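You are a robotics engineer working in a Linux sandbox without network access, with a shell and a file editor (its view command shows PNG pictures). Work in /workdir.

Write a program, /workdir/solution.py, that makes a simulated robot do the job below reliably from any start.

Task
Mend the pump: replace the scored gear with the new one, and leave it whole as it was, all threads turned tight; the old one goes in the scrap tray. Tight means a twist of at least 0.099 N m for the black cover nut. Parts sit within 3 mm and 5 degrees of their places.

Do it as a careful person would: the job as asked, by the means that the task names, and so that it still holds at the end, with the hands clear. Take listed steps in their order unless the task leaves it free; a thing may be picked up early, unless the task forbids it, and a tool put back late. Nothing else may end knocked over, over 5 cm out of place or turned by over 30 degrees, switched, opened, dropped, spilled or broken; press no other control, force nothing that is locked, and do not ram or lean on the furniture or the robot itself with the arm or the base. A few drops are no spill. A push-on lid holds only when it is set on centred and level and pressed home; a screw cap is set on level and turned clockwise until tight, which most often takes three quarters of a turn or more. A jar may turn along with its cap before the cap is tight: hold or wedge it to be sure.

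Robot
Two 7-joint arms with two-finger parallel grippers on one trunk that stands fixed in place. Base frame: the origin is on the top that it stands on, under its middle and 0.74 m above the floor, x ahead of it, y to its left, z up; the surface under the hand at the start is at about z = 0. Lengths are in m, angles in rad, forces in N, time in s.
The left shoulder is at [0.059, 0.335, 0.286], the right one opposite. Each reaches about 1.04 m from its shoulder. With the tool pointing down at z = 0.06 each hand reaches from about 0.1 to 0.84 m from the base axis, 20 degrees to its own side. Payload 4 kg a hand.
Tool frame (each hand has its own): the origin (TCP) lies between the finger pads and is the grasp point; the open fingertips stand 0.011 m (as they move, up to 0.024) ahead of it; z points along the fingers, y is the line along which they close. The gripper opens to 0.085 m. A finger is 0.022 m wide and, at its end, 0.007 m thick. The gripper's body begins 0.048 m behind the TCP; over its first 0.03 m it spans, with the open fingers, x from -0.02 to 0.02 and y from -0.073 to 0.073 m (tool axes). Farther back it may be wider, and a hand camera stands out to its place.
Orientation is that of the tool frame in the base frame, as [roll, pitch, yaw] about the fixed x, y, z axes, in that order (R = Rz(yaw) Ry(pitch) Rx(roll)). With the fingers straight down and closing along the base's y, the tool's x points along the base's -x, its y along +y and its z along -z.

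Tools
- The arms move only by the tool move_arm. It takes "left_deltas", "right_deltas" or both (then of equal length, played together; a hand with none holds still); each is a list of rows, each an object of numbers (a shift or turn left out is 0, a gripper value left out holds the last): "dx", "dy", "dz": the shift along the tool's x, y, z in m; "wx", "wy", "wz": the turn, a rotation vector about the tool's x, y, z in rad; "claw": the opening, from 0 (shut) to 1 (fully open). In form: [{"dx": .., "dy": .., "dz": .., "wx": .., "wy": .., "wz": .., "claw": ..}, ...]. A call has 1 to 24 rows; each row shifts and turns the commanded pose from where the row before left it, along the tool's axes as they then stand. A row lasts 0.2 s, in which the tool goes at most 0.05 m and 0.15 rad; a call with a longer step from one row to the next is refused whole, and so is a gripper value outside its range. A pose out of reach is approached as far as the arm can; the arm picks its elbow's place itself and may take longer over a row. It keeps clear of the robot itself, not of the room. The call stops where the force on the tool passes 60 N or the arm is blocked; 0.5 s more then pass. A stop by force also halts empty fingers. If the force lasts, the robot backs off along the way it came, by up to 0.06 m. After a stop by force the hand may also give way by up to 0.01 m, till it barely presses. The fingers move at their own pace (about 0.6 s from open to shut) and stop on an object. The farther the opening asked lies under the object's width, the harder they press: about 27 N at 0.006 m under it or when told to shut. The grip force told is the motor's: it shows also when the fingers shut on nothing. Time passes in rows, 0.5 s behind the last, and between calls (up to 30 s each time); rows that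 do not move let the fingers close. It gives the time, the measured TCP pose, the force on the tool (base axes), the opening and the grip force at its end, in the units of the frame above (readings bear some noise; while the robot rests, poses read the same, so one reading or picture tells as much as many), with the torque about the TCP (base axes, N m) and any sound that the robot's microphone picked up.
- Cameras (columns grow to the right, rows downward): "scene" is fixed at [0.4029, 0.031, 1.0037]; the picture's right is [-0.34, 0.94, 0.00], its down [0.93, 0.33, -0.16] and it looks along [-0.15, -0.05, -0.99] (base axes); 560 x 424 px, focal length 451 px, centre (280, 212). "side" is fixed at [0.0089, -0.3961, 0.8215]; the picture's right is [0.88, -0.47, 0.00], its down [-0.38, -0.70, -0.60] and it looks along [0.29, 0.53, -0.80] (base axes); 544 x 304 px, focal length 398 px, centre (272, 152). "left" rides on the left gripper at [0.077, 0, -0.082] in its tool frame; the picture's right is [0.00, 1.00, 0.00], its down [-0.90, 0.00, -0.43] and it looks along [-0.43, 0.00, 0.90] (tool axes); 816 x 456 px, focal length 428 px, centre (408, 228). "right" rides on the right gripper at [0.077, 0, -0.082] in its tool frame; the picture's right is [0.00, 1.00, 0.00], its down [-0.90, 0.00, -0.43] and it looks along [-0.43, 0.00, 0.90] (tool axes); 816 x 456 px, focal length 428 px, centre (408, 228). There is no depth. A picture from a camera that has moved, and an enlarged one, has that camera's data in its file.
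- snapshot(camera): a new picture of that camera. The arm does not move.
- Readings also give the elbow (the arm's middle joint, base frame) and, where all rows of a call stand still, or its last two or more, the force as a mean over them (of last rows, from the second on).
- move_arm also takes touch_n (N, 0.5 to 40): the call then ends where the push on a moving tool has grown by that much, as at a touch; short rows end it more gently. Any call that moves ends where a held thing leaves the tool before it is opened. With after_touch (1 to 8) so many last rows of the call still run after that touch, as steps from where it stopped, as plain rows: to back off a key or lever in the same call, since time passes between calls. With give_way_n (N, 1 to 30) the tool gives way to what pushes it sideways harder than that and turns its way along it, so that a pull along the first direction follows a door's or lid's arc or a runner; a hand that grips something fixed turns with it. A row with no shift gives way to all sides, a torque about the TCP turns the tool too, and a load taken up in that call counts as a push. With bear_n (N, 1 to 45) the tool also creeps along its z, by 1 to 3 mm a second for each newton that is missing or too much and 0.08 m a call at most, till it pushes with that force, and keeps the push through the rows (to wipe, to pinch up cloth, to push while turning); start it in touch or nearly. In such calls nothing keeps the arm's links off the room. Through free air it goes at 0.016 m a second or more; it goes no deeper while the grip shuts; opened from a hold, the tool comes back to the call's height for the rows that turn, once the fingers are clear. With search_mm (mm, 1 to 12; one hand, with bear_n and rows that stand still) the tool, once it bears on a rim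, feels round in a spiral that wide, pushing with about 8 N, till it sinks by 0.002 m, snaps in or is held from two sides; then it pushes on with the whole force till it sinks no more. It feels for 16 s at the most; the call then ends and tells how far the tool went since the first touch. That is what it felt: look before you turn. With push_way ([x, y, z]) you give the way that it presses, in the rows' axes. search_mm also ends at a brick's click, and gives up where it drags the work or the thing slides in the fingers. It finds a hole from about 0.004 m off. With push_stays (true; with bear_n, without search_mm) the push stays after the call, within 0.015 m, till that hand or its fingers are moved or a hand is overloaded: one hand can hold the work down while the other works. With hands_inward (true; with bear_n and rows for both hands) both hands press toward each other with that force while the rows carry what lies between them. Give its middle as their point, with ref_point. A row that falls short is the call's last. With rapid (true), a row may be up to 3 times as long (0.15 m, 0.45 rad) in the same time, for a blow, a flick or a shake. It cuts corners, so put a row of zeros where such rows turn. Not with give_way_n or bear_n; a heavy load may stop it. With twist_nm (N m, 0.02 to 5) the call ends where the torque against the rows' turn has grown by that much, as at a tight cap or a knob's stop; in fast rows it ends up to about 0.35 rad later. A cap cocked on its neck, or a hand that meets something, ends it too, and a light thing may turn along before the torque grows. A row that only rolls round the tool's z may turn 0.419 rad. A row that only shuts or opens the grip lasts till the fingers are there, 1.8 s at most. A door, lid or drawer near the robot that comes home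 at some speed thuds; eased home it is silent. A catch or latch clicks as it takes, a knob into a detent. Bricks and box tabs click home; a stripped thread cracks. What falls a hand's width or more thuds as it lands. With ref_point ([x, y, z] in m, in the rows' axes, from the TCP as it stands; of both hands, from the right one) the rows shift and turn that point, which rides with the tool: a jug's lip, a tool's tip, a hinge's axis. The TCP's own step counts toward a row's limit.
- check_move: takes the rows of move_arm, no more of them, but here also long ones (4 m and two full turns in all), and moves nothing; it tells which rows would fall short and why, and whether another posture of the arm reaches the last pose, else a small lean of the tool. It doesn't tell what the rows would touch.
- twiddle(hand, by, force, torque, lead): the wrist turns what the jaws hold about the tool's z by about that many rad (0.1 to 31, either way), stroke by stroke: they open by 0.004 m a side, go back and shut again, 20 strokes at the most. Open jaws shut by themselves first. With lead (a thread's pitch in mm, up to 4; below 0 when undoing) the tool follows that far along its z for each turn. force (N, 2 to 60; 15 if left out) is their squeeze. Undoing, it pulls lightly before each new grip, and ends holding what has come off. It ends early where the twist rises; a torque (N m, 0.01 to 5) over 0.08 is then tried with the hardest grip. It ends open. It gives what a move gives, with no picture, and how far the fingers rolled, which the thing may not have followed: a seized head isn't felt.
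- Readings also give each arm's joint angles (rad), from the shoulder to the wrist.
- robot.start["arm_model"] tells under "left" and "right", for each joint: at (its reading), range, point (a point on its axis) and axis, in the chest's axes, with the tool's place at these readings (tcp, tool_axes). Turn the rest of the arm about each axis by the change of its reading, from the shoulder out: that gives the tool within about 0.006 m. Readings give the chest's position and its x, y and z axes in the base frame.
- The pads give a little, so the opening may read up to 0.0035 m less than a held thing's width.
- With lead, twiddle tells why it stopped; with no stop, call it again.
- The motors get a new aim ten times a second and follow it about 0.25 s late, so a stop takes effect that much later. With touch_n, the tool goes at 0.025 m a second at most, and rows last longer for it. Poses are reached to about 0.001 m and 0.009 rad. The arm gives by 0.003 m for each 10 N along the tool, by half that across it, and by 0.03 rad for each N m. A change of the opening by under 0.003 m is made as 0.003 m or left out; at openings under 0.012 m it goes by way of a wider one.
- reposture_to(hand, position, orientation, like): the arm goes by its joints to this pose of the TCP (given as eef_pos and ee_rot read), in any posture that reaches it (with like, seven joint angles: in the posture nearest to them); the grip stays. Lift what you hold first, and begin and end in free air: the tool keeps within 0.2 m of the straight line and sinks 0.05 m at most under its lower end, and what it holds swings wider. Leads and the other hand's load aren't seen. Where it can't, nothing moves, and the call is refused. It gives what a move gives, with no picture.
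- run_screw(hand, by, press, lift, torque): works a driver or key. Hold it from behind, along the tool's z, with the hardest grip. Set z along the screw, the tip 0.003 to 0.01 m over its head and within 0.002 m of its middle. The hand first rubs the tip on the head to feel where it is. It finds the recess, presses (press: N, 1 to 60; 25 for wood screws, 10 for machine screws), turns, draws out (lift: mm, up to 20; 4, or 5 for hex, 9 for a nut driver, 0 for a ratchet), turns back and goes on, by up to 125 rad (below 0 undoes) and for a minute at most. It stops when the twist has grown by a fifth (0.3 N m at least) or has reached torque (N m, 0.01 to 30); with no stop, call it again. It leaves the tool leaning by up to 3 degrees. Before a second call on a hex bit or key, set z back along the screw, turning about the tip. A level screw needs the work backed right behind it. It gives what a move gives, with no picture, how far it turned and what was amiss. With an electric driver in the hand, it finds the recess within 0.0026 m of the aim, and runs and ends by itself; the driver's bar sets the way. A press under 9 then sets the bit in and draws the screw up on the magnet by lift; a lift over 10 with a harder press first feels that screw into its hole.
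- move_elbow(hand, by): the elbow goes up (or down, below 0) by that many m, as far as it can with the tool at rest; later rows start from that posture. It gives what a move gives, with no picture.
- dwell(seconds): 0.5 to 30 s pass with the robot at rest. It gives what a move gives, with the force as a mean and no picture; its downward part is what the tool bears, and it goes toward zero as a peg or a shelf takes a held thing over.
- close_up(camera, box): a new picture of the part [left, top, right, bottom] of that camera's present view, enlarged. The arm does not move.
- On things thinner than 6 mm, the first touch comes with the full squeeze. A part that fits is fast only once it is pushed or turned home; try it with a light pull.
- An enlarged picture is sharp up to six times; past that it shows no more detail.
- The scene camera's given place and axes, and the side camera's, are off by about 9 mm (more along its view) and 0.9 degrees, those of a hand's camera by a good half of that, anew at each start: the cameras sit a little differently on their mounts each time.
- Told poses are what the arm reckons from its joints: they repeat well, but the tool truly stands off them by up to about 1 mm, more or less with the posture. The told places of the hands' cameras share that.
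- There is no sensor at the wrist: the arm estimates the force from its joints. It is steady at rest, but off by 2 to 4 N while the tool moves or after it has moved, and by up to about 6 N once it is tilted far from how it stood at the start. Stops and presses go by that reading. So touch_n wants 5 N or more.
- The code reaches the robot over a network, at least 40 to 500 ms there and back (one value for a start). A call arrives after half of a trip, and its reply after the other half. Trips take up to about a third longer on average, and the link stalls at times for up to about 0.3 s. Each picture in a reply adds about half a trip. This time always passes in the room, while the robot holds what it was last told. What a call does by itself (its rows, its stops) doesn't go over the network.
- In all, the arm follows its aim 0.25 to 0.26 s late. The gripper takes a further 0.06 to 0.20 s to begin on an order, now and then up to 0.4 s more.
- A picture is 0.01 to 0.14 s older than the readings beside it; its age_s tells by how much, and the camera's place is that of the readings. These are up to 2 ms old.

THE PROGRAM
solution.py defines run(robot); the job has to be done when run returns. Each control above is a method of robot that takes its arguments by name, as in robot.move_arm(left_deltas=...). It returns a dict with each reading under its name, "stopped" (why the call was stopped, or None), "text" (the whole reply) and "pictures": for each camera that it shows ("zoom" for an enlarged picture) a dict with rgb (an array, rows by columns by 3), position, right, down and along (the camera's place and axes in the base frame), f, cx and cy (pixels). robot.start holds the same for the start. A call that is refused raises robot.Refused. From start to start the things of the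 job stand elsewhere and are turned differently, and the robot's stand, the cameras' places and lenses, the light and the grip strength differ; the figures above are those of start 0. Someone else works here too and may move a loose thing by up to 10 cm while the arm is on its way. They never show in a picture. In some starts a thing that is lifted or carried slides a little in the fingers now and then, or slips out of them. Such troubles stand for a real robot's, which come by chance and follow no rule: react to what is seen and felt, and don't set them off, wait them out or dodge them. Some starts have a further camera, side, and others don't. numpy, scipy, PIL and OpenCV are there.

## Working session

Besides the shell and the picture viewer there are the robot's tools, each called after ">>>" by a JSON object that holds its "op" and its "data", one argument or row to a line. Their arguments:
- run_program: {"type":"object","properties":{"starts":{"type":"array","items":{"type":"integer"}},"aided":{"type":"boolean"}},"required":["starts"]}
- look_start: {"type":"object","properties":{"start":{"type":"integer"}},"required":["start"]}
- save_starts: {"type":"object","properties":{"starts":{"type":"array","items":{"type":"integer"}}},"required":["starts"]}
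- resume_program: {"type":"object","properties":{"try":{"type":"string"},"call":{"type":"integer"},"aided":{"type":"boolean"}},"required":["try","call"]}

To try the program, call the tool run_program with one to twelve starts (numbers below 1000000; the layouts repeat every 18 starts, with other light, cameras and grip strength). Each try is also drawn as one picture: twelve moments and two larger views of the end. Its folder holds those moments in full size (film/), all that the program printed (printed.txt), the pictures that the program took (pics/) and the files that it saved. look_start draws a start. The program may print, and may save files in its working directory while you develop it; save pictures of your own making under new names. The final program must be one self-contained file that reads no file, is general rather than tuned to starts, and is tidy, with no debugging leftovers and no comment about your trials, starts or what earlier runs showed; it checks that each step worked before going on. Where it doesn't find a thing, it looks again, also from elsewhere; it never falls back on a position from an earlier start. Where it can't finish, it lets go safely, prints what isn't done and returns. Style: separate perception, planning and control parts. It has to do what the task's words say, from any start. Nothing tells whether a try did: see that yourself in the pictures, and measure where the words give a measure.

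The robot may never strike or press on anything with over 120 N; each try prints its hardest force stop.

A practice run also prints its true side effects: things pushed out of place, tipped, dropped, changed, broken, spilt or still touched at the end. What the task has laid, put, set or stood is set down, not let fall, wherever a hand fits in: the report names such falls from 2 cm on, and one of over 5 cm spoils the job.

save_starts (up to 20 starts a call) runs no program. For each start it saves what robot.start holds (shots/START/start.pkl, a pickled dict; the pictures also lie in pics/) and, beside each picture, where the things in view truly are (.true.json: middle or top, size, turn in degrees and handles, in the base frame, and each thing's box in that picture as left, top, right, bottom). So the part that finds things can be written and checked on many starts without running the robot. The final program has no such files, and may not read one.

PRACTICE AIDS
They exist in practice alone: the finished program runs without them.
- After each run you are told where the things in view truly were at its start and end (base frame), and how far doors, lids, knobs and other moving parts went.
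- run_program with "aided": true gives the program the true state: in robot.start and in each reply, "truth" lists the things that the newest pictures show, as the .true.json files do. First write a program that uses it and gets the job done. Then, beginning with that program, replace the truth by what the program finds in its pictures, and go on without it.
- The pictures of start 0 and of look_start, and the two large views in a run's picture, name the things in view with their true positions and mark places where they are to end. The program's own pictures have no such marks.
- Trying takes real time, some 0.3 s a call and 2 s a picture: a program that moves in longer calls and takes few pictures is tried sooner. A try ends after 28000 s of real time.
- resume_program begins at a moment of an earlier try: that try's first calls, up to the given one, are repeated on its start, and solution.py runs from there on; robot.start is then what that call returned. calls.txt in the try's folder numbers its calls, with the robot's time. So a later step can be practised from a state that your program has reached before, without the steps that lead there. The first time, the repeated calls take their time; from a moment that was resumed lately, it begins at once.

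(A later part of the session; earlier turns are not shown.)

```bash
cd /workdir && cat src/c_models.py src/d_seeing.py
```

```text
# ======================================================================================
# Perception: the parts' shapes (mm)
# ======================================================================================
# The pump's frame lies on the bench under its middle, with y toward the single stud.

STUDS = ((0, 51), (-38, -43), (38, -43))
DRIVE, IDLER = (0, -21), (0, 11)
POCKET_FLOOR, BODY_TOP, COVER_TOP, THREAD_TOP, STUD_TOP, PUMP_TOP = 44.0, 68.0, 76.25, 83.85, 88.3, 106.0
BOARD_TOP, PLATE_TOP, TRAY_FLOOR, TRAY_RIM = 14.0, 20.7, 4.0, 30.0
TOOTH, FLAT, PITCH = 36 * DEG, 60 * DEG, 1.25


def in_pump(centre, height):
    return pose(np.array([*centre, height]) * MM)


def rounded_box(half_x, half_y, radius):
    return hull(*(ring(a * (half_x - radius), b * (half_y - radius), radius, 24) for a in (1, -1) for b in (1, -1)))


def housing_outline():
    return hull(*(ring(*stud, 11.05, 48) for stud in STUDS), ring(*DRIVE, 33.1, 24), ring(*IDLER, 33.1, 24))


def add_cover(shape, foot):
    shape.block(housing_outline(), foot, foot + COVER_TOP - BODY_TOP, ("top", "foot"))
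    shape.block(hull(ring(*DRIVE, 13), ring(*IDLER, 13)), foot, foot + 24, ())
    shape.block(ring(*DRIVE, 9.2), foot + 24, foot + 25.5, ("top",))
    shape.block(ring(*IDLER, 10), foot + 24, foot + 27.2, ("top",))


def add_shaft(shape, centre, foot, top):
    shape.block(ring(*centre, 6.5), foot, top - 1.55)
    shape.block(ring(*centre, 5), top - 1.55, top, ("top",))


@functools.cache
def pump_shape(covered):
    shape = Shape(100, 2, face=COVER_TOP if covered else BODY_TOP)
    shape.block(rounded_box(62.1, 80.1, 6.4), BOARD_TOP, PLATE_TOP, ("top",))
    for x, y in ((50.1, 68.1), (-50.1, 68.1), (50.1, -68.1), (-50.1, -68.1)):
        shape.block(ring(x, y, 7.15), 24, 24.8, ("top",))
        shape.block(ring(x, y, 5), 24.8, 29, ())
    shape.block(rounded_box(60, 11, 1) + (0, -5), 24, 60, ())
    shape.block(housing_outline(), 24, BODY_TOP, ("sides",) if covered else ("sides", "top"))
    if covered:
        add_cover(shape, BODY_TOP)
    else:
        for centre in (DRIVE, IDLER):
            shape.hole(ring(*centre, 20.6), POCKET_FLOOR, BODY_TOP)
        shape.drop(lambda x, y, z: (np.abs(x) < 21) & (np.abs(y + 5) < 9))
    add_shaft(shape, DRIVE, BODY_TOP + (25.5 if covered else 0), PUMP_TOP)
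    for stud in STUDS:
        shape.block(ring(*stud, 7 if covered else 4), BODY_TOP, THREAD_TOP, () if covered else ("sides",))
        shape.block(ring(*stud, 2.6), THREAD_TOP, STUD_TOP, ("top",))
    return shape


@functools.cache
def cover_shape():
    shape = Shape(70, 1.5, face=COVER_TOP - BODY_TOP)
    add_cover(shape, 0)
    for stud in STUDS:
        shape.hole(ring(*stud, 4.43), 0, COVER_TOP - BODY_TOP)
    shape.hole(ring(*DRIVE, 7.1), 0, 25.5)
    return shape


def teeth(flank):
    """A gear's outline from one flank's (radius, half width) points; a tooth points along x."""
    tooth = np.concatenate([np.array(flank) * (1, -1), flank[::-1]])
    return np.concatenate([tooth @ upright((0, 0, 0), k * TOOTH)[:2, :2].T for k in range(10)])


@functools.cache
def gear_shape(sunk=False, top=46.0):
    """A gear; of one that is sunk in the pump only the top and the shaft show."""
    shape = Shape(22, 0.9, face=24, period=TOOTH, tilts=(0.0, 90 * DEG, 120 * DEG))
    flanks = () if sunk else ("foot", "sides")
    shape.block(teeth([(11.6, 2.6), (14.3, 2.5), (17, 1.8), (19.2, 0.8)]), 1.3, 22.5, flanks)
    shape.block(teeth([(11.6, 1.45), (15, 1.33), (18.2, 0.75)]), 0, 24, ("top", "foot"))
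    add_shaft(shape, (0, 0), 24, top)
    return shape


@functools.cache
def nut_shape():
    """A flange nut; two of its corners lie on x."""
    shape = Shape(10, 0.5, face=11.05, period=FLAT, tilts=(0.0, 90 * DEG, math.pi))
    shape.block(ring(0, 0, 7.84), 0, 0.6, ("foot",))
    shape.block(ring(0, 0, 7.5, 6), 2, 10.23)
    shape.block(ring(0, 0, 6.8, 6), 10.23, 11.05, ("top",))
    shape.hole(ring(0, 0, 4.15), 0, 11.05, ("top", "foot"))
    return shape


@functools.cache
def tray_shape():
    shape = Shape(100, 4, face=TRAY_RIM, period=math.pi)
    shape.block(rounded_box(59.5, 79.5, 10), 0, TRAY_RIM, ("top",))
    shape.hole(rounded_box(54, 74, 8), TRAY_FLOOR, TRAY_RIM, ())
    return shape


@functools.cache
def pad_shape():
    """A finger pad: y runs along the finger and is 0 at its tip, z is 0 on the gripping face."""
    shape = Shape(40, 0.8, maskable=False)
    outline = hull(ring(6.07, -4.93, 4.93, 32), ring(-6.07, -4.93, 4.93, 32), np.array([[11, -37.62], [-11, -37.62]]))
    shape.block(outline, -6.63, -1.58, ("foot", "sides"))
    shape.block(outline, -1.58, 0, ("foot", "top"))
    shape.drop(lambda x, y, z: (y < -37.61) & (np.abs(x) < 10.99))
    return shape


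def fingertip(opening):
    """How far the fingertips stand ahead of the grasp point; their linkage swings on an arc."""
    return math.sqrt(0.05715 ** 2 - (opening / 2 - 0.0056) ** 2) - 0.03268


def pad_pose(opening, side):
    """Where the pad on one side (0 or 1) stands in the hand's frame."""
    first = pose((0, -opening / 2 - 0.12 * MM, -fingertip(opening)), -X * math.pi / 2)
    return upright((0, 0, 0), side * math.pi) @ first


def finger_boxes(opening):
    """The corners of boxes (hand's frame) that together enclose both fingers."""
    face, tip = opening / 2 / MM, -fingertip(opening) / MM
    boxes = (((-11, 11.3), (face - 0.1, face + 7.2), (tip + 1, tip + 38)),
             ((-8, 8), (face, face + 16), (tip + 6, tip + 38)),
             ((-14, 14), (face + 2, face + 40), (tip + 38, 60)))
    return [np.array([(x, side * y, z) for x in xs for y in ys for z in zs]) * MM
            for xs, ys, zs in boxes for side in (1, -1)]


@functools.cache
def hand_points(opening):
    """Points (hand's frame) all through the fingers, the gripper's body, the camera and the wrist."""
    boxes = [(box.min(0), box.max(0), 5 * MM) for box in finger_boxes(opening + 3 * MM)]
    for sides in (((-20, 20), (-73, 73), (48, 78)), ((-60, 45), (-45, 45), (78, 150)),
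                  ((40, 100), (-18, 18), (72, 125)), ((-45, 85), (-48, 48), (135, 250))):
        boxes.append((*np.transpose(sides) * MM, 10 * MM))
    return np.concatenate([(low + high) / 2 + grid((high - low) / 2, step) for low, high, step in boxes])


@dataclass(frozen=True)
class Grip:
    """How a part is held: where the fingertips go (own frame), its width there and the jaws' opening round it.

    The hand may stand at any of `yaws` to the part and at any of `leans`, the earlier the better.
    """
    tips: tuple
    width: float
    opening: float
    yaws: tuple = (0.0, math.pi)
    leans: tuple = (0.0,)
    round: bool = False

    def leaning(self, lean):
        """The pose of a hand that leans so far toward its camera, with its fingertips down to the origin's height."""
        hinge = (4.93 + 6.07 * (math.cos(lean) + abs(math.sin(lean)))) * MM
        return pose(hinge * Z, lean * Y) @ pose((fingertip(self.width) - 11 * MM) * Z)


NUT_GRIP = Grip((0, 0, 2.6 * MM), 13 * MM, 20 * MM, tuple(np.arange(6) * FLAT))
COVER_GRIP = Grip((0, -5 * MM, 10.5 * MM), 26 * MM, 40 * MM, (90 * DEG, -90 * DEG))
GEAR_GRIP = Grip((0, 0, 27.5 * MM), 13 * MM, 22 * MM, tuple(np.arange(40) * 9 * DEG),
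                 tuple(np.array([0, 15, -15, 30, -30]) * DEG), round=True)

# A part that has fallen over is held across its body, with the hand leaning so that it can roll it upright.
ROLL_LEANS = tuple(np.array([25, -35, 12, -20, 0]) * DEG)
FALLEN_NUT_GRIP = Grip((0, 0, 5 * MM), 14.3 * MM, 22 * MM, leans=ROLL_LEANS)
FALLEN_GEAR_GRIP = Grip((0, 0, 12 * MM), 37.5 * MM, 50 * MM, leans=ROLL_LEANS)


# ======================================================================================
# Perception: cameras, things and the bench
# ======================================================================================

FIXED = 1e-6
SMALL = 15.0


class Camera:
    """The camera on one hand. It learns how it sits there by looking at the finger pads."""

    def __init__(self, arm, picture):
        self.arm = arm
        told = np.eye(4)
        told[:3] = np.column_stack([picture[key] for key in ("right", "down", "along", "position")])
        self.told_mount = self.mount = inverse(arm.pose) @ told
        self.whole = View(picture, told)

    def view(self, points=None, subject=None):
        """A new picture, enlarged to these points if given. What the hand covers is hidden, but for the subject."""
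        arm = self.arm
        if points is None:
            picture = arm.robot.snapshot(camera=arm.name)["pictures"][arm.name]
        else:
            picture = arm.robot.close_up(camera=arm.name, box=self._window(points))["pictures"]["zoom"]
        view = View(picture, arm.pose @ self.mount)
        for box in finger_boxes(arm.opening):
            view.hide(carry(inverse(self.mount), box))
        if arm.load not in (None, subject):
            view.hide(carry(inverse(self.mount) @ arm.load.place, arm.load.outline(2 * MM)))
        return view

    def _window(self, points):
        pixels = self.whole.pixels(carry(inverse(self.arm.pose @ self.mount), points))
        full = np.array(self.whole.clear.shape[::-1])
        low, high = np.clip(pixels.min(0), 0, full), np.clip(pixels.max(0), 0, full)
        size = full * np.clip(((high - low) / full).max(), 0.2, 1)
        corner = np.clip((low + high - size) / 2, 0, full - size)
        return [int(round(value)) for value in (*corner, *(corner + size))]

    def find_pads(self):
        """Sets the mount roughly, from one picture of the open fingers."""
        view, hand = self.view(), inverse(self.told_mount)
        shifts = grid((0.010, 0.010, 0.016), (0.001, 0.001, 0.002))
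        score = sum(agreement(pad_shape(), view, hand @ pad_pose(self.arm.opening, side), shifts, 0.6 * MM)
                    for side in (0, 1))
        self.mount = inverse(shifted(hand, shifts[score.argmax()]))

    def view_pads(self, sides):
        """An enlarged picture of these pads, as fit_mount takes it."""
        opening = self.arm.opening
        corners = [carry(self.arm.pose @ pad_pose(opening, side), pad_shape().box(3 * MM)) for side in sides]
        return self.view(np.concatenate(corners)), opening, sides

    def fit_mount(self, pictures):
        """Sets the mount finely; tells whether the pads were seen well."""
        hand = inverse(self.mount)
        sightings = [(pad_shape(), view, lambda x, k=k, opening=opening, side=side:
                      hand @ change(x) @ pad_pose(opening + x[6 + k], side))
                     for k, (view, opening, sides) in enumerate(pictures) for side in sides]
        spread = [4 * MM] * 3 + [0.008] * 3 + [0.1 * MM] * len(pictures)
        x, supports = adjust(sightings, spread, np.array([1.5, 1, 0.5, 0.3, 0.2]) * MM)
        self.mount = inverse(hand @ change(x))
        return min(supports) > 0.5


class Thing:
    """Something that the job deals with. It goes along with its host: another thing, a hand or none.

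    It counts as seen when `enough` of its edges are found. Parts that are handled have `grips`: one for
    when they stand, and maybe one for when they have fallen over.
    """

    def __init__(self, name, shape, enough, *grips):
        self.name, self.shape, self.enough, self.grips = name, shape, enough, grips
        self.host, self.place, self.former, self.fallen = None, np.eye(4), None, False

    @property
    def pose(self):
        return self.place if self.host is None else self.host.pose @ self.place

    @property
    def grip(self):
        return self.grips[-1 if self.fallen else 0]

    def put(self, T, host=None):
        self.host, self.place = host, T if host is None else inverse(host.pose) @ T

    def outline(self, margin):
        """Points (own frame) whose hull encloses the thing with a margin."""
        points = self.shape.samples[:, :3] * MM
        return points + margin * unit(points - points.mean(0))

    def corners(self, margin):
        return carry(self.pose, self.shape.box(margin))


def fit_resting(shape, view, expected, reach, turn, rise=FIXED):
    """Finds a shape that rests within `reach`, `turn` and `rise` of a pose; gives its pose and support."""
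    face = shape.face * MM * Z
    frame = pose(carry(expected, face))
    spans, spread = (reach, reach, 0, 0, 0, min(turn, shape.period / 2)), (0, 0, rise, 4 * rise, 4 * rise, 0)
    found, support = locate(shape, view, frame, spans, spread, inverse(frame) @ expected)
    return upright(carry(found, face), yaw_of(found @ inverse(expected))) @ inverse(frame) @ expected, support


def fit_loose(shape, view, spot, floors):
    """Finds the likeliest way for a shape to lie on one of these floors, where the picture shows a spot."""
    reach, lean = min(0.8 * shape.radius, 24) * MM, 0.1 if shape.radius > SMALL else FIXED
    middle, spread, fits = pose(shape.middle()), (0, 0, 10 * MM, lean, lean, 0), []
    for floor, tilt in itertools.product(floors, shape.tilts):
        rest = pose(turn=tilt * Y) @ pose(turn=shape.period / 2 * Z) @ inverse(middle)
        centre = on_ray(view.camera[:3, 3], spot, floor - shape.lowest(rest))
        if math.sin(tilt) < 0.1:
            fits.append(locate(shape, view, pose(centre), (reach, reach, 0, 0, 0, shape.period / 2), spread, rest)[0])
            continue
        for yaw in (0, math.pi):
            rough, _ = locate(shape, view, upright(centre, yaw), (reach, reach, 0, 0, 0, math.pi / 2), spread, rest)
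            rolls = (reach / 3, reach / 3, reach / 9, 0, 0, shape.period / 2)
            fits.append(locate(shape, view, rough @ middle, rolls, (0, 0, 0, 0.05, 0.05, 0), inverse(middle))[0])
    return max(((found, even_support(shape, view, found)) for found in fits), key=lambda fit: fit[1])


def fit_along(shape, view, eye, seeming):
    """Finds a shape that seemed to have some pose from another eye, and so how far from that it really is."""
    middle, lean = carry(seeming, shape.middle()), 0.05 if shape.radius > SMALL else FIXED
    frame = pose(middle, np.cross(Z, unit(eye - middle)))
    found, support = locate(shape, view, frame, (2 * MM, 2 * MM, 24 * MM, 0, 0, 0), (0, 0, 0, lean, lean, 0.05),
                            inverse(frame) @ seeming)
    again = carry(found, shape.middle())
    middle, miss = crossing((eye, middle), (view.camera[:3, 3], again))
    return shifted(found, middle - again), support if miss < 3 * MM else 0.0


def fit_held(part, view, hand, slack):
    """Finds a part that may have slid and swung between the pads, by `slack` times a little.

    A small part doesn't tell its distance from the camera, so it is taken to have slid straight down.
    """
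    between = inverse(part.place)
    pivot = upright(np.add(part.grip.tips, (0, 0, 6 * MM)), yaw_of(between))
    spin = part.shape.period / 2 if part.grip.round else 0
    across = 3 * MM * slack if part.shape.radius > SMALL else 0
    spans = (across, 0, 3 * MM * slack, 0, 8 * DEG * slack, spin)
    spread = (FIXED, 1 * MM, 0, FIXED, 0, 0.02)
    return locate(part.shape, view, hand @ part.place @ pivot, spans, spread, inverse(pivot))


def height_over(seat, found, view):
    """How far above its seat a part is that must be on the seat's axis and seems to be at `found`."""
    eye = view.camera[:3, 3]
    ray = found[:3, 3] - eye
    share = (seat[:2, 3] - eye[:2]) @ ray[:2] / (ray[:2] @ ray[:2])
    return eye[2] + share * ray[2] - seat[2, 3]


def tints(colours):
    """Colours without their brightness."""
    logs = np.log(colours + 8)
    return logs - logs.mean(-1, keepdims=True)


def redness(colours):
    """Above 0 for the tray's red, below 0 for green, blue and the brown of wood."""
    red, green, blue = np.moveaxis(tints(colours), -1, 0)
    return np.minimum(red - green, red - 2 * green + blue)


def is_red_inside(view, tray):
    pixels = view.project(carry(tray, grid((0.05, 0.07, 0), 0.005) + TRAY_RIM * MM * Z))
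    pixels = pixels[view.is_clear(pixels)]
    red = redness(lookup(view.blurred(2), pixels))
    return len(red) > 100 and np.mean(red > 0.15) > 0.5 and np.mean(red < -0.3) < 0.08


def red_patch(view):
    """The pose of the largest red patch in a picture, with y along its length; a list of one or none."""
    image, clear, places = view.plan(TRAY_RIM * MM, 2 * MM)
    red = cv2.medianBlur(((redness(image) > 0.15) & clear).astype(np.uint8), 3)
    _, labels, sizes, _ = cv2.connectedComponentsWithStats(red)
    if sizes[1:, 4].max(initial=0) < 1000:
        return []
    centre, (wide, long), turn = cv2.minAreaRect(np.float32(places[labels == 1 + sizes[1:, 4].argmax(), :2]))
    return [upright((*centre, 0), (turn + (90 if wide > long else 0)) * DEG)]


class Bench:
    """Maps of where the green mat is bare, and of where things stand that are no part of the job."""

    CELL = 3 * MM

    def __init__(self):
        self.places = work_area(0, self.CELL)
        self.bare, self.foreign = np.zeros((2, *self.places.shape[:2]), bool)
        self.heights, self.mat = np.zeros(self.bare.shape), None

    def update(self, view):
        image, clear, _ = view.plan(0, self.CELL)
        tint = tints(image)
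        if self.mat is None:
            self.mat = np.median(tint[clear & (tint.argmax(2) == 1)], 0)
        matches = np.linalg.norm(tint - self.mat, axis=2) < 0.65 * length(self.mat)
        self.bare[clear] = cv2.medianBlur(matches.astype(np.uint8), 3)[clear] > 0

    def survey(self, view, known):
        """Renews both maps from high above. What is neither mat, wood nor a known body is taken to rise steeply."""
        self.update(view)
        image, clear, _ = view.plan(0, self.CELL)
        red, _, blue = np.moveaxis(tints(image), -1, 0)
        self.foreign[clear] = (~self.bare & (red - blue < 0.45) & ~view.shows_in(known, self.places))[clear]
        self.heights = 4 * self.CELL * cv2.distanceTransform(self.foreign.astype(np.uint8), cv2.DIST_L2, 5)

    def room(self, outline, obstacles):
        """For every cell: how much bare mat would lie round an outline that was put there, with these obstacles."""
        half = math.ceil(np.abs(outline[:, :2]).max() / self.CELL)
        footprint = fill(np.zeros((2 * half + 1,) * 2, np.uint8), outline[:, :2] / self.CELL + half, 1)
        bare = self.bare.astype(np.uint8)
        for points in obstacles:
            fill(bare, np.column_stack(self.cells(points)[::-1]), 0)
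        room = cv2.distanceTransform(np.pad(bare, 1), cv2.DIST_L2, 5)[1:-1, 1:-1]
        return cv2.erode(room, footprint) * self.CELL

    def cells(self, points):
        """The rows and columns of the cells under points."""
        cells = np.round((points - self.places[0, 0])[..., 1::-1] / self.CELL).astype(int)
        return tuple(np.moveaxis(np.clip(cells, 0, np.array(self.bare.shape) - 1), -1, 0))


class Scene:
    """What is known of the things on the bench, and the looks that renew it."""

    def __init__(self):
        self.bench = Bench()
        self.pump = Thing("pump", pump_shape(True), 0.55)
        self.tray = Thing("scrap tray", tray_shape(), 0.4)
        self.cover = Thing("cover", cover_shape(), 0.55, COVER_GRIP)
        self.drive = Thing("drive gear", gear_shape(True, PUMP_TOP - POCKET_FLOOR), 0.45)
        self.old_gear = Thing("scored gear", gear_shape(True), 0.45, GEAR_GRIP, FALLEN_GEAR_GRIP)
        self.new_gear = Thing("new gear", gear_shape(), 0.45, GEAR_GRIP, FALLEN_GEAR_GRIP)
        self.nuts = [Thing(f"{which} nut", nut_shape(), 0.4, NUT_GRIP, FALLEN_NUT_GRIP)
                     for which in ("first", "second", "third")]
        self.parts = [self.cover, self.old_gear, self.new_gear, *self.nuts]
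        self.things = [self.pump, self.tray, self.drive, *self.parts]
        self.cover.put(in_pump((0, 0), BODY_TOP), self.pump)
        self.drive.put(in_pump(DRIVE, POCKET_FLOOR), self.pump)
        self.old_gear.put(in_pump(IDLER, POCKET_FLOOR), self.pump)
        for nut, stud in zip(self.nuts, STUDS):
            nut.put(in_pump(stud, COVER_TOP), self.pump)

    def move(self, thing, T, host=None):
        """Notes where a thing is now, and with that what shows of the pump and the gears."""
        thing.put(T, host)
        self.pump.shape = pump_shape(self.cover.host is self.pump)
        for gear in (self.old_gear, self.new_gear):
            gear.shape = gear_shape(True) if gear.host is self.pump else gear_shape()

    def survey(self, view):
        self.bench.survey(view, [thing.corners(8 * MM) for thing in self.things])

    def sees(self, thing, view, reach=4 * MM):
        """Whether a picture shows a thing about where it should be; if so, its pose is renewed."""
        turn = math.pi if thing.shape.period <= FLAT and not thing.fallen else 3 * DEG
        rise = 1 * MM if thing is self.pump else FIXED
        found, support = fit_resting(thing.shape, view, thing.pose, reach, turn, rise)
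        if support < thing.enough or (thing is self.tray and not is_red_inside(view, found)):
            return False
        thing.put(found, thing.host)
        return True

    def look_at(self, camera, thing, reach=4 * MM):
        return self.sees(thing, camera.view(thing.corners(reach + 3 * MM)), reach)

    def confirm(self, camera, *things):
        """Makes sure that things are still about where they were, and renews their poses."""
        for thing in filter(None, things):
            if not self.look_at(camera, thing):
                raise Missing(thing)

    def look_at_load(self, arm):
        """Renews how the held part sits between the fingers."""
        part = arm.load
        for slack in (1, 3):
            view = arm.camera.view(part.corners(5 * MM * slack), subject=part)
            found, support = fit_held(part, view, arm.pose, slack)
            if support > part.enough:
                return part.put(found, arm)
        raise Setback(f"the {part.name} can't be made out between the fingers")

    def look_at_nut(self, camera, nut, stud):
        """Renews the yaw of a nut on its stud, and its height if that is clearly not as reckoned."""
        view = camera.view()
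        reckoned = nut.place[2, 3]
        if not (self.sees(self.pump, view, 2 * MM) and self.sees(nut, view, 2 * MM)):
            raise Setback(f"the {nut.name} can't be made out on its stud")
        foot = self.pump.pose @ in_pump(stud, 0)
        height = height_over(foot, nut.pose, view)
        height = reckoned if abs(height - reckoned) < 1 * MM else height
        nut.put(upright(foot[:3, 3] + height * Z, yaw_of(nut.pose)), self.pump)

    def under(self, point):
        """The tray or the pump if a point is over it, else None."""
        for host in (self.tray, self.pump):
            if np.all(np.abs(carry(inverse(host.pose), point)[:2]) < host.shape.box()[:, :2].max(0)):
                return host
        return None


class Search:
    """The search for one thing in pictures from high above. A loose part has to show from two places."""

    def __init__(self, scene, thing):
        self.scene, self.thing, self.lead = scene, thing, None

    def finds(self, camera, view):
        """Goes on with a whole picture from a new place; tells whether the thing is found now."""
        scene, thing = self.scene, self.thing
        if not thing.grips:
            return self._finds_standing(camera, view)
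        if thing.host is scene.pump and scene.look_at(camera, thing):
            return True
        shape = gear_shape() if thing.grips[0] is GEAR_GRIP else thing.shape
        if self.lead:
            eye, seeming = self.lead
            found, support = fit_along(shape, camera.view(carry(seeming, shape.box(12 * MM))), eye, seeming)
            if support > thing.enough:
                self._settle(shape, found)
                return True
        self.lead = self._best_lead(camera, view, shape)
        return False

    def _finds_standing(self, camera, view):
        thing, last = self.thing, self.thing.pose
        for candidate in red_patch(view) if thing is self.scene.tray else scan(thing.shape, view, 0, 4):
            thing.put(candidate)
            if self.scene.look_at(camera, thing, 2 * thing.shape.step):
                return True
        thing.put(last)
        return False

    def _spots(self, view, shape, radius):
        """Places where the picture may show the part: standing, or lying on open ground, in the tray or on the pump."""
        scene = self.scene
        for standing in scan(shape, view, BOARD_TOP / 2 * MM, 3):
            yield on_ray(view.camera[:3, 3], carry(standing, shape.middle()), 0)
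        score, places = patchiness(view, radius)
        ground = cv2.GaussianBlur(np.float32(~scene.bench.foreign[scene.bench.cells(places)]), (0, 0), 16) ** 2
        ground[view.shows_in([other.corners(radius) for other in scene.things if other is not self.thing], places)] = 0
        for region in (ground, *(view.shows_in([host.corners(radius)], places) for host in (scene.tray, scene.pump))):
            yield from (places[cell] for cell in peaks(score * region, places, 1.5 * radius, 6))

    def _best_lead(self, camera, view, shape):
        """Looks closely at what might be the part; gives the eye and the pose that it seems to have, or None."""
        eye, radius = view.camera[:3, 3], 0.8 * shape.radius * MM
        twins = [on_ray(eye, carry(other.pose, other.shape.middle()), 0) for other in self.scene.things
                 if other is not self.thing and other.shape.radius == shape.radius]
        lead, best = None, self.thing.enough
        for spot in self._spots(view, shape, radius):
            over_pump = self.scene.under(on_ray(eye, spot, BODY_TOP * MM)) is self.scene.pump
            floors = np.array([BOARD_TOP / 2, BODY_TOP, STUD_TOP][:3 if over_pump else 1]) * MM
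            found, support = fit_loose(shape, camera.view(spot + grid((2.4 * radius, 2.4 * radius, 0), 1)), spot, floors)
            seeming = on_ray(eye, carry(found, shape.middle()), 0)
            if support > best and all(length(seeming - twin) > radius for twin in twins):
                lead, best = (eye, found), support
            if best > 0.65:
                break
        return lead

    def _settle(self, shape, found):
        """Notes the part's pose: upright and on a known floor if it is nearly so."""
        scene, part = self.scene, self.thing
        if tilt_of(found) < 4 * DEG:
            found = upright(found[:3, 3], yaw_of(found))
        under = scene.under(carry(found, shape.middle()))
        floors = {None: (0, BOARD_TOP), scene.tray: (TRAY_FLOOR,),
                  scene.pump: (PLATE_TOP, POCKET_FLOOR, BODY_TOP, COVER_TOP)}[under]
        gap = min((floor * MM - shape.lowest(found) for floor in floors), key=abs)
        stayed = length((found - part.pose)[:2, 3]) < 3 * MM and tilt_of(found) < 4 * DEG
        host = under if under is scene.tray or (stayed and under is part.host) else None
        scene.move(part, shifted(found, gap * Z) if abs(gap) < 5 * MM else found, host)
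        part.fallen = tilt_of(found) > 35 * DEG
```

```bash
cd /workdir && cat src/e_planning.py
```

```text
# ======================================================================================
# Planning
# ======================================================================================
# A hand's frame lies at the grasp point, with z up its wrist and x toward its camera.

CARRY_HEIGHT = (PUMP_TOP + 15) * MM
STROKE = 240 * DEG


@dataclass(frozen=True)
class Seat:
    """Where a part is to go: at any of `places` on a host, or on the bare mat if there is none.

    The part slides the last `depth` (m) into a close fit. The wrist should end up twisted by `twist`.
    """
    host: Thing
    places: tuple
    depth: float = 0.0
    twist: float = 0.0


def turns_of(T, period):
    """A pose, turned about its own z by every multiple of an angle."""
    return [T @ pose(turn=yaw * Z) for yaw in np.arange(0, 2 * math.pi - 1e-6, period)]


def along_thread(angle):
    """How a nut moves when it is turned by this angle; anticlockwise undoes it."""
    return upright(angle / (2 * math.pi) * PITCH * MM * Z, angle)


def at_height(T, height):
    return shifted(T, (height - T[2, 3]) * Z)


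def hands_on(part, lean=0.0):
    """The poses in which a hand with this lean can shut on a part."""
    grip = part.grip
    if not part.fallen:
        return [part.pose @ upright(grip.tips, yaw) @ grip.leaning(lean) for yaw in grip.yaws]
    if tilt_of(part.pose) < 160 * DEG:
        ways = [side * part.pose[:3, 2] for side in (1, -1) if side * lean >= 0]
    else:
        ways = [T[:3, 0] for T in turns_of(part.pose, FLAT)]
    tips = (*carry(part.pose, grip.tips)[:2], part.shape.lowest(part.pose) + 0.14 * grip.width)
    return [upright(tips, math.atan2(y, x)) @ grip.leaning(lean) for x, y, _ in ways]


def hand_on_nut(reach, nut, twist):
    """The pose of the hand on a nut's flats that is nearest to this twist of the wrist."""
    return min(hands_on(nut), key=lambda hand: abs(reach.twist(hand) - twist))


def rolled(part, grasp):
    """The pose of a fallen part on the floor once the hand that holds it has rolled it toward upright."""
    lean = min(ROLL_LEANS) if inverse(grasp)[0, 2] > 0 else max(ROLL_LEANS)
    T = part.grip.leaning(lean) @ inverse(grasp)
    return shifted(T, max(-part.shape.lowest(T), 1 * MM) * Z)


def viewpoint(point, yaw, height):
    """A pose of the hand at this height from which its camera sees a point past whatever the hand holds."""
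    ahead = 0.077 - (height + 0.082 - point[2]) * math.tan(11 * DEG)
    return upright((*point[:2], height), yaw) @ pose(-ahead * X)


class Reach:
    """What one arm can reach, and the ways there."""

    NEAREST, FARTHEST, MOST_TWIST = 0.255, 0.715, 150 * DEG

    def __init__(self, start, name):
        model = start["arm_model"][name]
        self.shoulder = np.add(model["point"][1], start["chest position"])
        self.wrist = length(np.subtract(model["tcp"], model["point"][5])) * Z
        self.side = math.copysign(1, self.shoulder[1])

    def bearing(self, hand):
        x, y, _ = carry(hand, self.wrist) - self.shoulder
        return math.atan2(y, x)

    def twist(self, hand):
        """How far the last joint is from the middle of its range when the elbow is up."""
        return wrap(yaw_of(hand) - self.bearing(hand))

    def allows(self, hand):
        """Whether the hand can take a pose, and come down to it from above."""
        return all(self.NEAREST < length(carry(T, self.wrist) - self.shoulder) < self.FARTHEST
                   and abs(self.twist(T)) < self.MOST_TWIST for T in (hand, at_height(hand, CARRY_HEIGHT + 0.055)))

    def untwisted(self, position):
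        return upright(position, self.bearing(pose(position)))

    def lookouts(self):
        """Poses from which the camera looks straight down on the whole bench, each well apart from the last."""
        return [pose((x, self.side * y, 0.36), 0.445 * Y) @ pose(turn=math.pi * Z)
                for x, y in ((0.33, 0.0), (0.4, 0.13), (0.27, -0.07), (0.28, 0.11), (0.38, -0.03), (0.33, 0.14))]

    def elbow_up(self, hand):
        """Joint angles near those with which the arm holds an untwisted hand with its elbow up."""
        return [-self.side * self.bearing(hand), 0.3, 0.0, 1.3, 0.0, 1.5, 0.0]

    def swing(self, hand, elbow):
        """How far the elbow has swung out of the upright plane through shoulder and wrist."""
        return abs(carry(upright((0, 0, 0), -self.bearing(hand)), elbow - self.shoulder)[1])

    def path(self, start, end, pace):
        """Poses along a straight line, at most `pace` apart; the wrist turns the way that its range allows."""
        first, last = (upright(T[:3, 3], yaw_of(T)) for T in (start, end))
        leans = inverse(first) @ start, inverse(last) @ end
        turn = self.twist(end) - self.twist(start) + wrap(self.bearing(end) - self.bearing(start))
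        shift = end[:3, 3] - start[:3, 3]
        count = max(1, math.ceil(length(shift) / pace), math.ceil((abs(turn) + apart(*leans)[1]) / 0.14))
        return [upright(start[:3, 3] + share * shift, yaw_of(start) + share * turn) @ blend(*leans, share)
                for share in np.arange(1, count + 1) / count]


class Planner:
    """Chooses arms, grasps and places for the things of a scene."""

    def __init__(self, scene):
        self.scene = scene

    def is_clear(self, hand, part, host):
        """Whether a hand with open jaws, round a part that sits on this host, touches nothing else."""
        scene = self.scene
        if host is scene.pump:
            x, y, _ = (inverse(upright(hand[:3, 3], yaw_of(hand))) @ host.pose @ in_pump(DRIVE, PUMP_TOP))[:3, 3]
            return part.grip is not GEAR_GRIP or abs(x) > 27 * MM or abs(y) > 50 * MM
        points = carry(hand, hand_points(part.grip.opening))
        if np.any(scene.bench.heights[scene.bench.cells(points)] > np.maximum(points[:, 2], 35 * MM)):
            return False
        return not any(other.shape.contains(carry(inverse(other.pose), points) / MM).any()
                       for other in scene.things if other is not part)

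    def best_hand(self, arm, part, host, hands, twist):
        """Of these poses of the hand, the clear one within reach whose twist is nearest to this; or None."""
        hands = sorted(hands, key=lambda hand: abs(arm.reach.twist(hand) - twist))
        return next((hand for hand in hands if arm.reach.allows(hand) and self.is_clear(hand, part, host)), None)

    def goals(self, arm, part, grasp, seat):
        """The poses that would do for a part, in groups: the best group first."""
        if seat.host:
            places = [seat.host.pose @ place for place in seat.places]
        else:
            room = self.spare_room(part)
            places = [place for place in seat.places if room[self.scene.bench.cells(place[:3, 3])] > 0]
        if not part.fallen:
            yield from (turns_of(place, part.shape.period) for place in places)
            return
        for choosy, place in itertools.product((True, False), places):
            yield [T @ rolled(part, grasp) for T in turns_of(place, 20 * DEG)
                   if not choosy or self.can_roll(arm, part, T)]

    def can_roll(self, arm, part, place):
        """Whether the hand can lean fully both ways at a place."""
        hands = (place @ part.grip.leaning(lean) for lean in (min(ROLL_LEANS), max(ROLL_LEANS)))
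        return all(arm.reach.allows(hand) and self.is_clear(hand, part, None) for hand in hands)

    def goal(self, arm, part, grasp, seat):
        """The pose that an arm best takes a part to when it holds it in this way, or None."""
        for group in self.goals(arm, part, grasp, seat):
            hand = self.best_hand(arm, part, seat.host, [goal @ grasp for goal in group], seat.twist)
            if hand is not None:
                return hand @ inverse(grasp)
        return None

    def grasp(self, arms, part, seat=None, twist=0.0):
        """The first of these arms that can take a part and bring it to its seat, and its hand's pose on the part."""
        for lean, arm in itertools.product(part.grip.leans, arms):
            hand = self.best_hand(arm, part, part.host, hands_on(part, lean), twist)
            if hand is not None and (not seat or self.goal(arm, part, inverse(part.pose) @ hand, seat) is not None):
                return arm, hand
        raise Setback(f"no hand gets at both the {part.name} and its place")

    def spare_room(self, part):
        """For every cell of the bench: how much more bare mat there is than a part and the fingers need."""
        scene = self.scene
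        obstacles = [other.corners(0) for other in scene.parts if other is not part and other.host is None]
        if part is not scene.cover and scene.cover.host is scene.pump:
            obstacles += [carry(T, scene.cover.outline(0)) for T in self.parking_seat(scene.cover).places[:1]]
        outline = carry(upright((0, 0, 0), yaw_of(scene.pump.pose)), part.outline(0))
        return scene.bench.room(outline, obstacles) - (6 * MM if part is scene.cover else 20 * MM)

    def parking_seat(self, part):
        """Places on the bare mat: those that are near the pump and have plenty of room first."""
        pump, places, room = self.scene.pump.pose, self.scene.bench.places, self.spare_room(part)
        plenty = 9 * MM if part is self.scene.cover else 30 * MM if part.fallen else 16 * MM
        distance = np.linalg.norm(places[..., :2] - pump[:2, 3], axis=2)
        score = np.where((room > 3 * MM) & (places[..., 0] > 0.2), 1 + 6 * np.minimum(room, plenty) - distance, 0)
        return Seat(None, tuple(upright(places[cell], yaw_of(pump)) for cell in peaks(score, places, 0.03, 40)))

    def tray_seat(self):
        places = sorted(grid((0.025, 0.04), 0.025), key=length)
        return Seat(self.scene.tray, tuple(pose((*place, TRAY_FLOOR * MM)) for place in places))

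    def gear_seat(self):
        """The idler's pocket, with the teeth turned so as to fit between those of the drive gear."""
        place = in_pump(IDLER, POCKET_FLOOR) @ pose(turn=(TOOTH / 2 - yaw_of(self.scene.drive.place)) * Z)
        return Seat(self.scene.pump, (place,), (BODY_TOP - POCKET_FLOOR) * MM)

    def cover_seat(self):
        return Seat(self.scene.pump, (in_pump((0, 0), BODY_TOP),), (PUMP_TOP - BODY_TOP) * MM)

    def nut_seat(self, stud):
        return Seat(self.scene.pump, (in_pump(stud, THREAD_TOP),), (STUD_TOP - THREAD_TOP) * MM, STROKE / 2)
```

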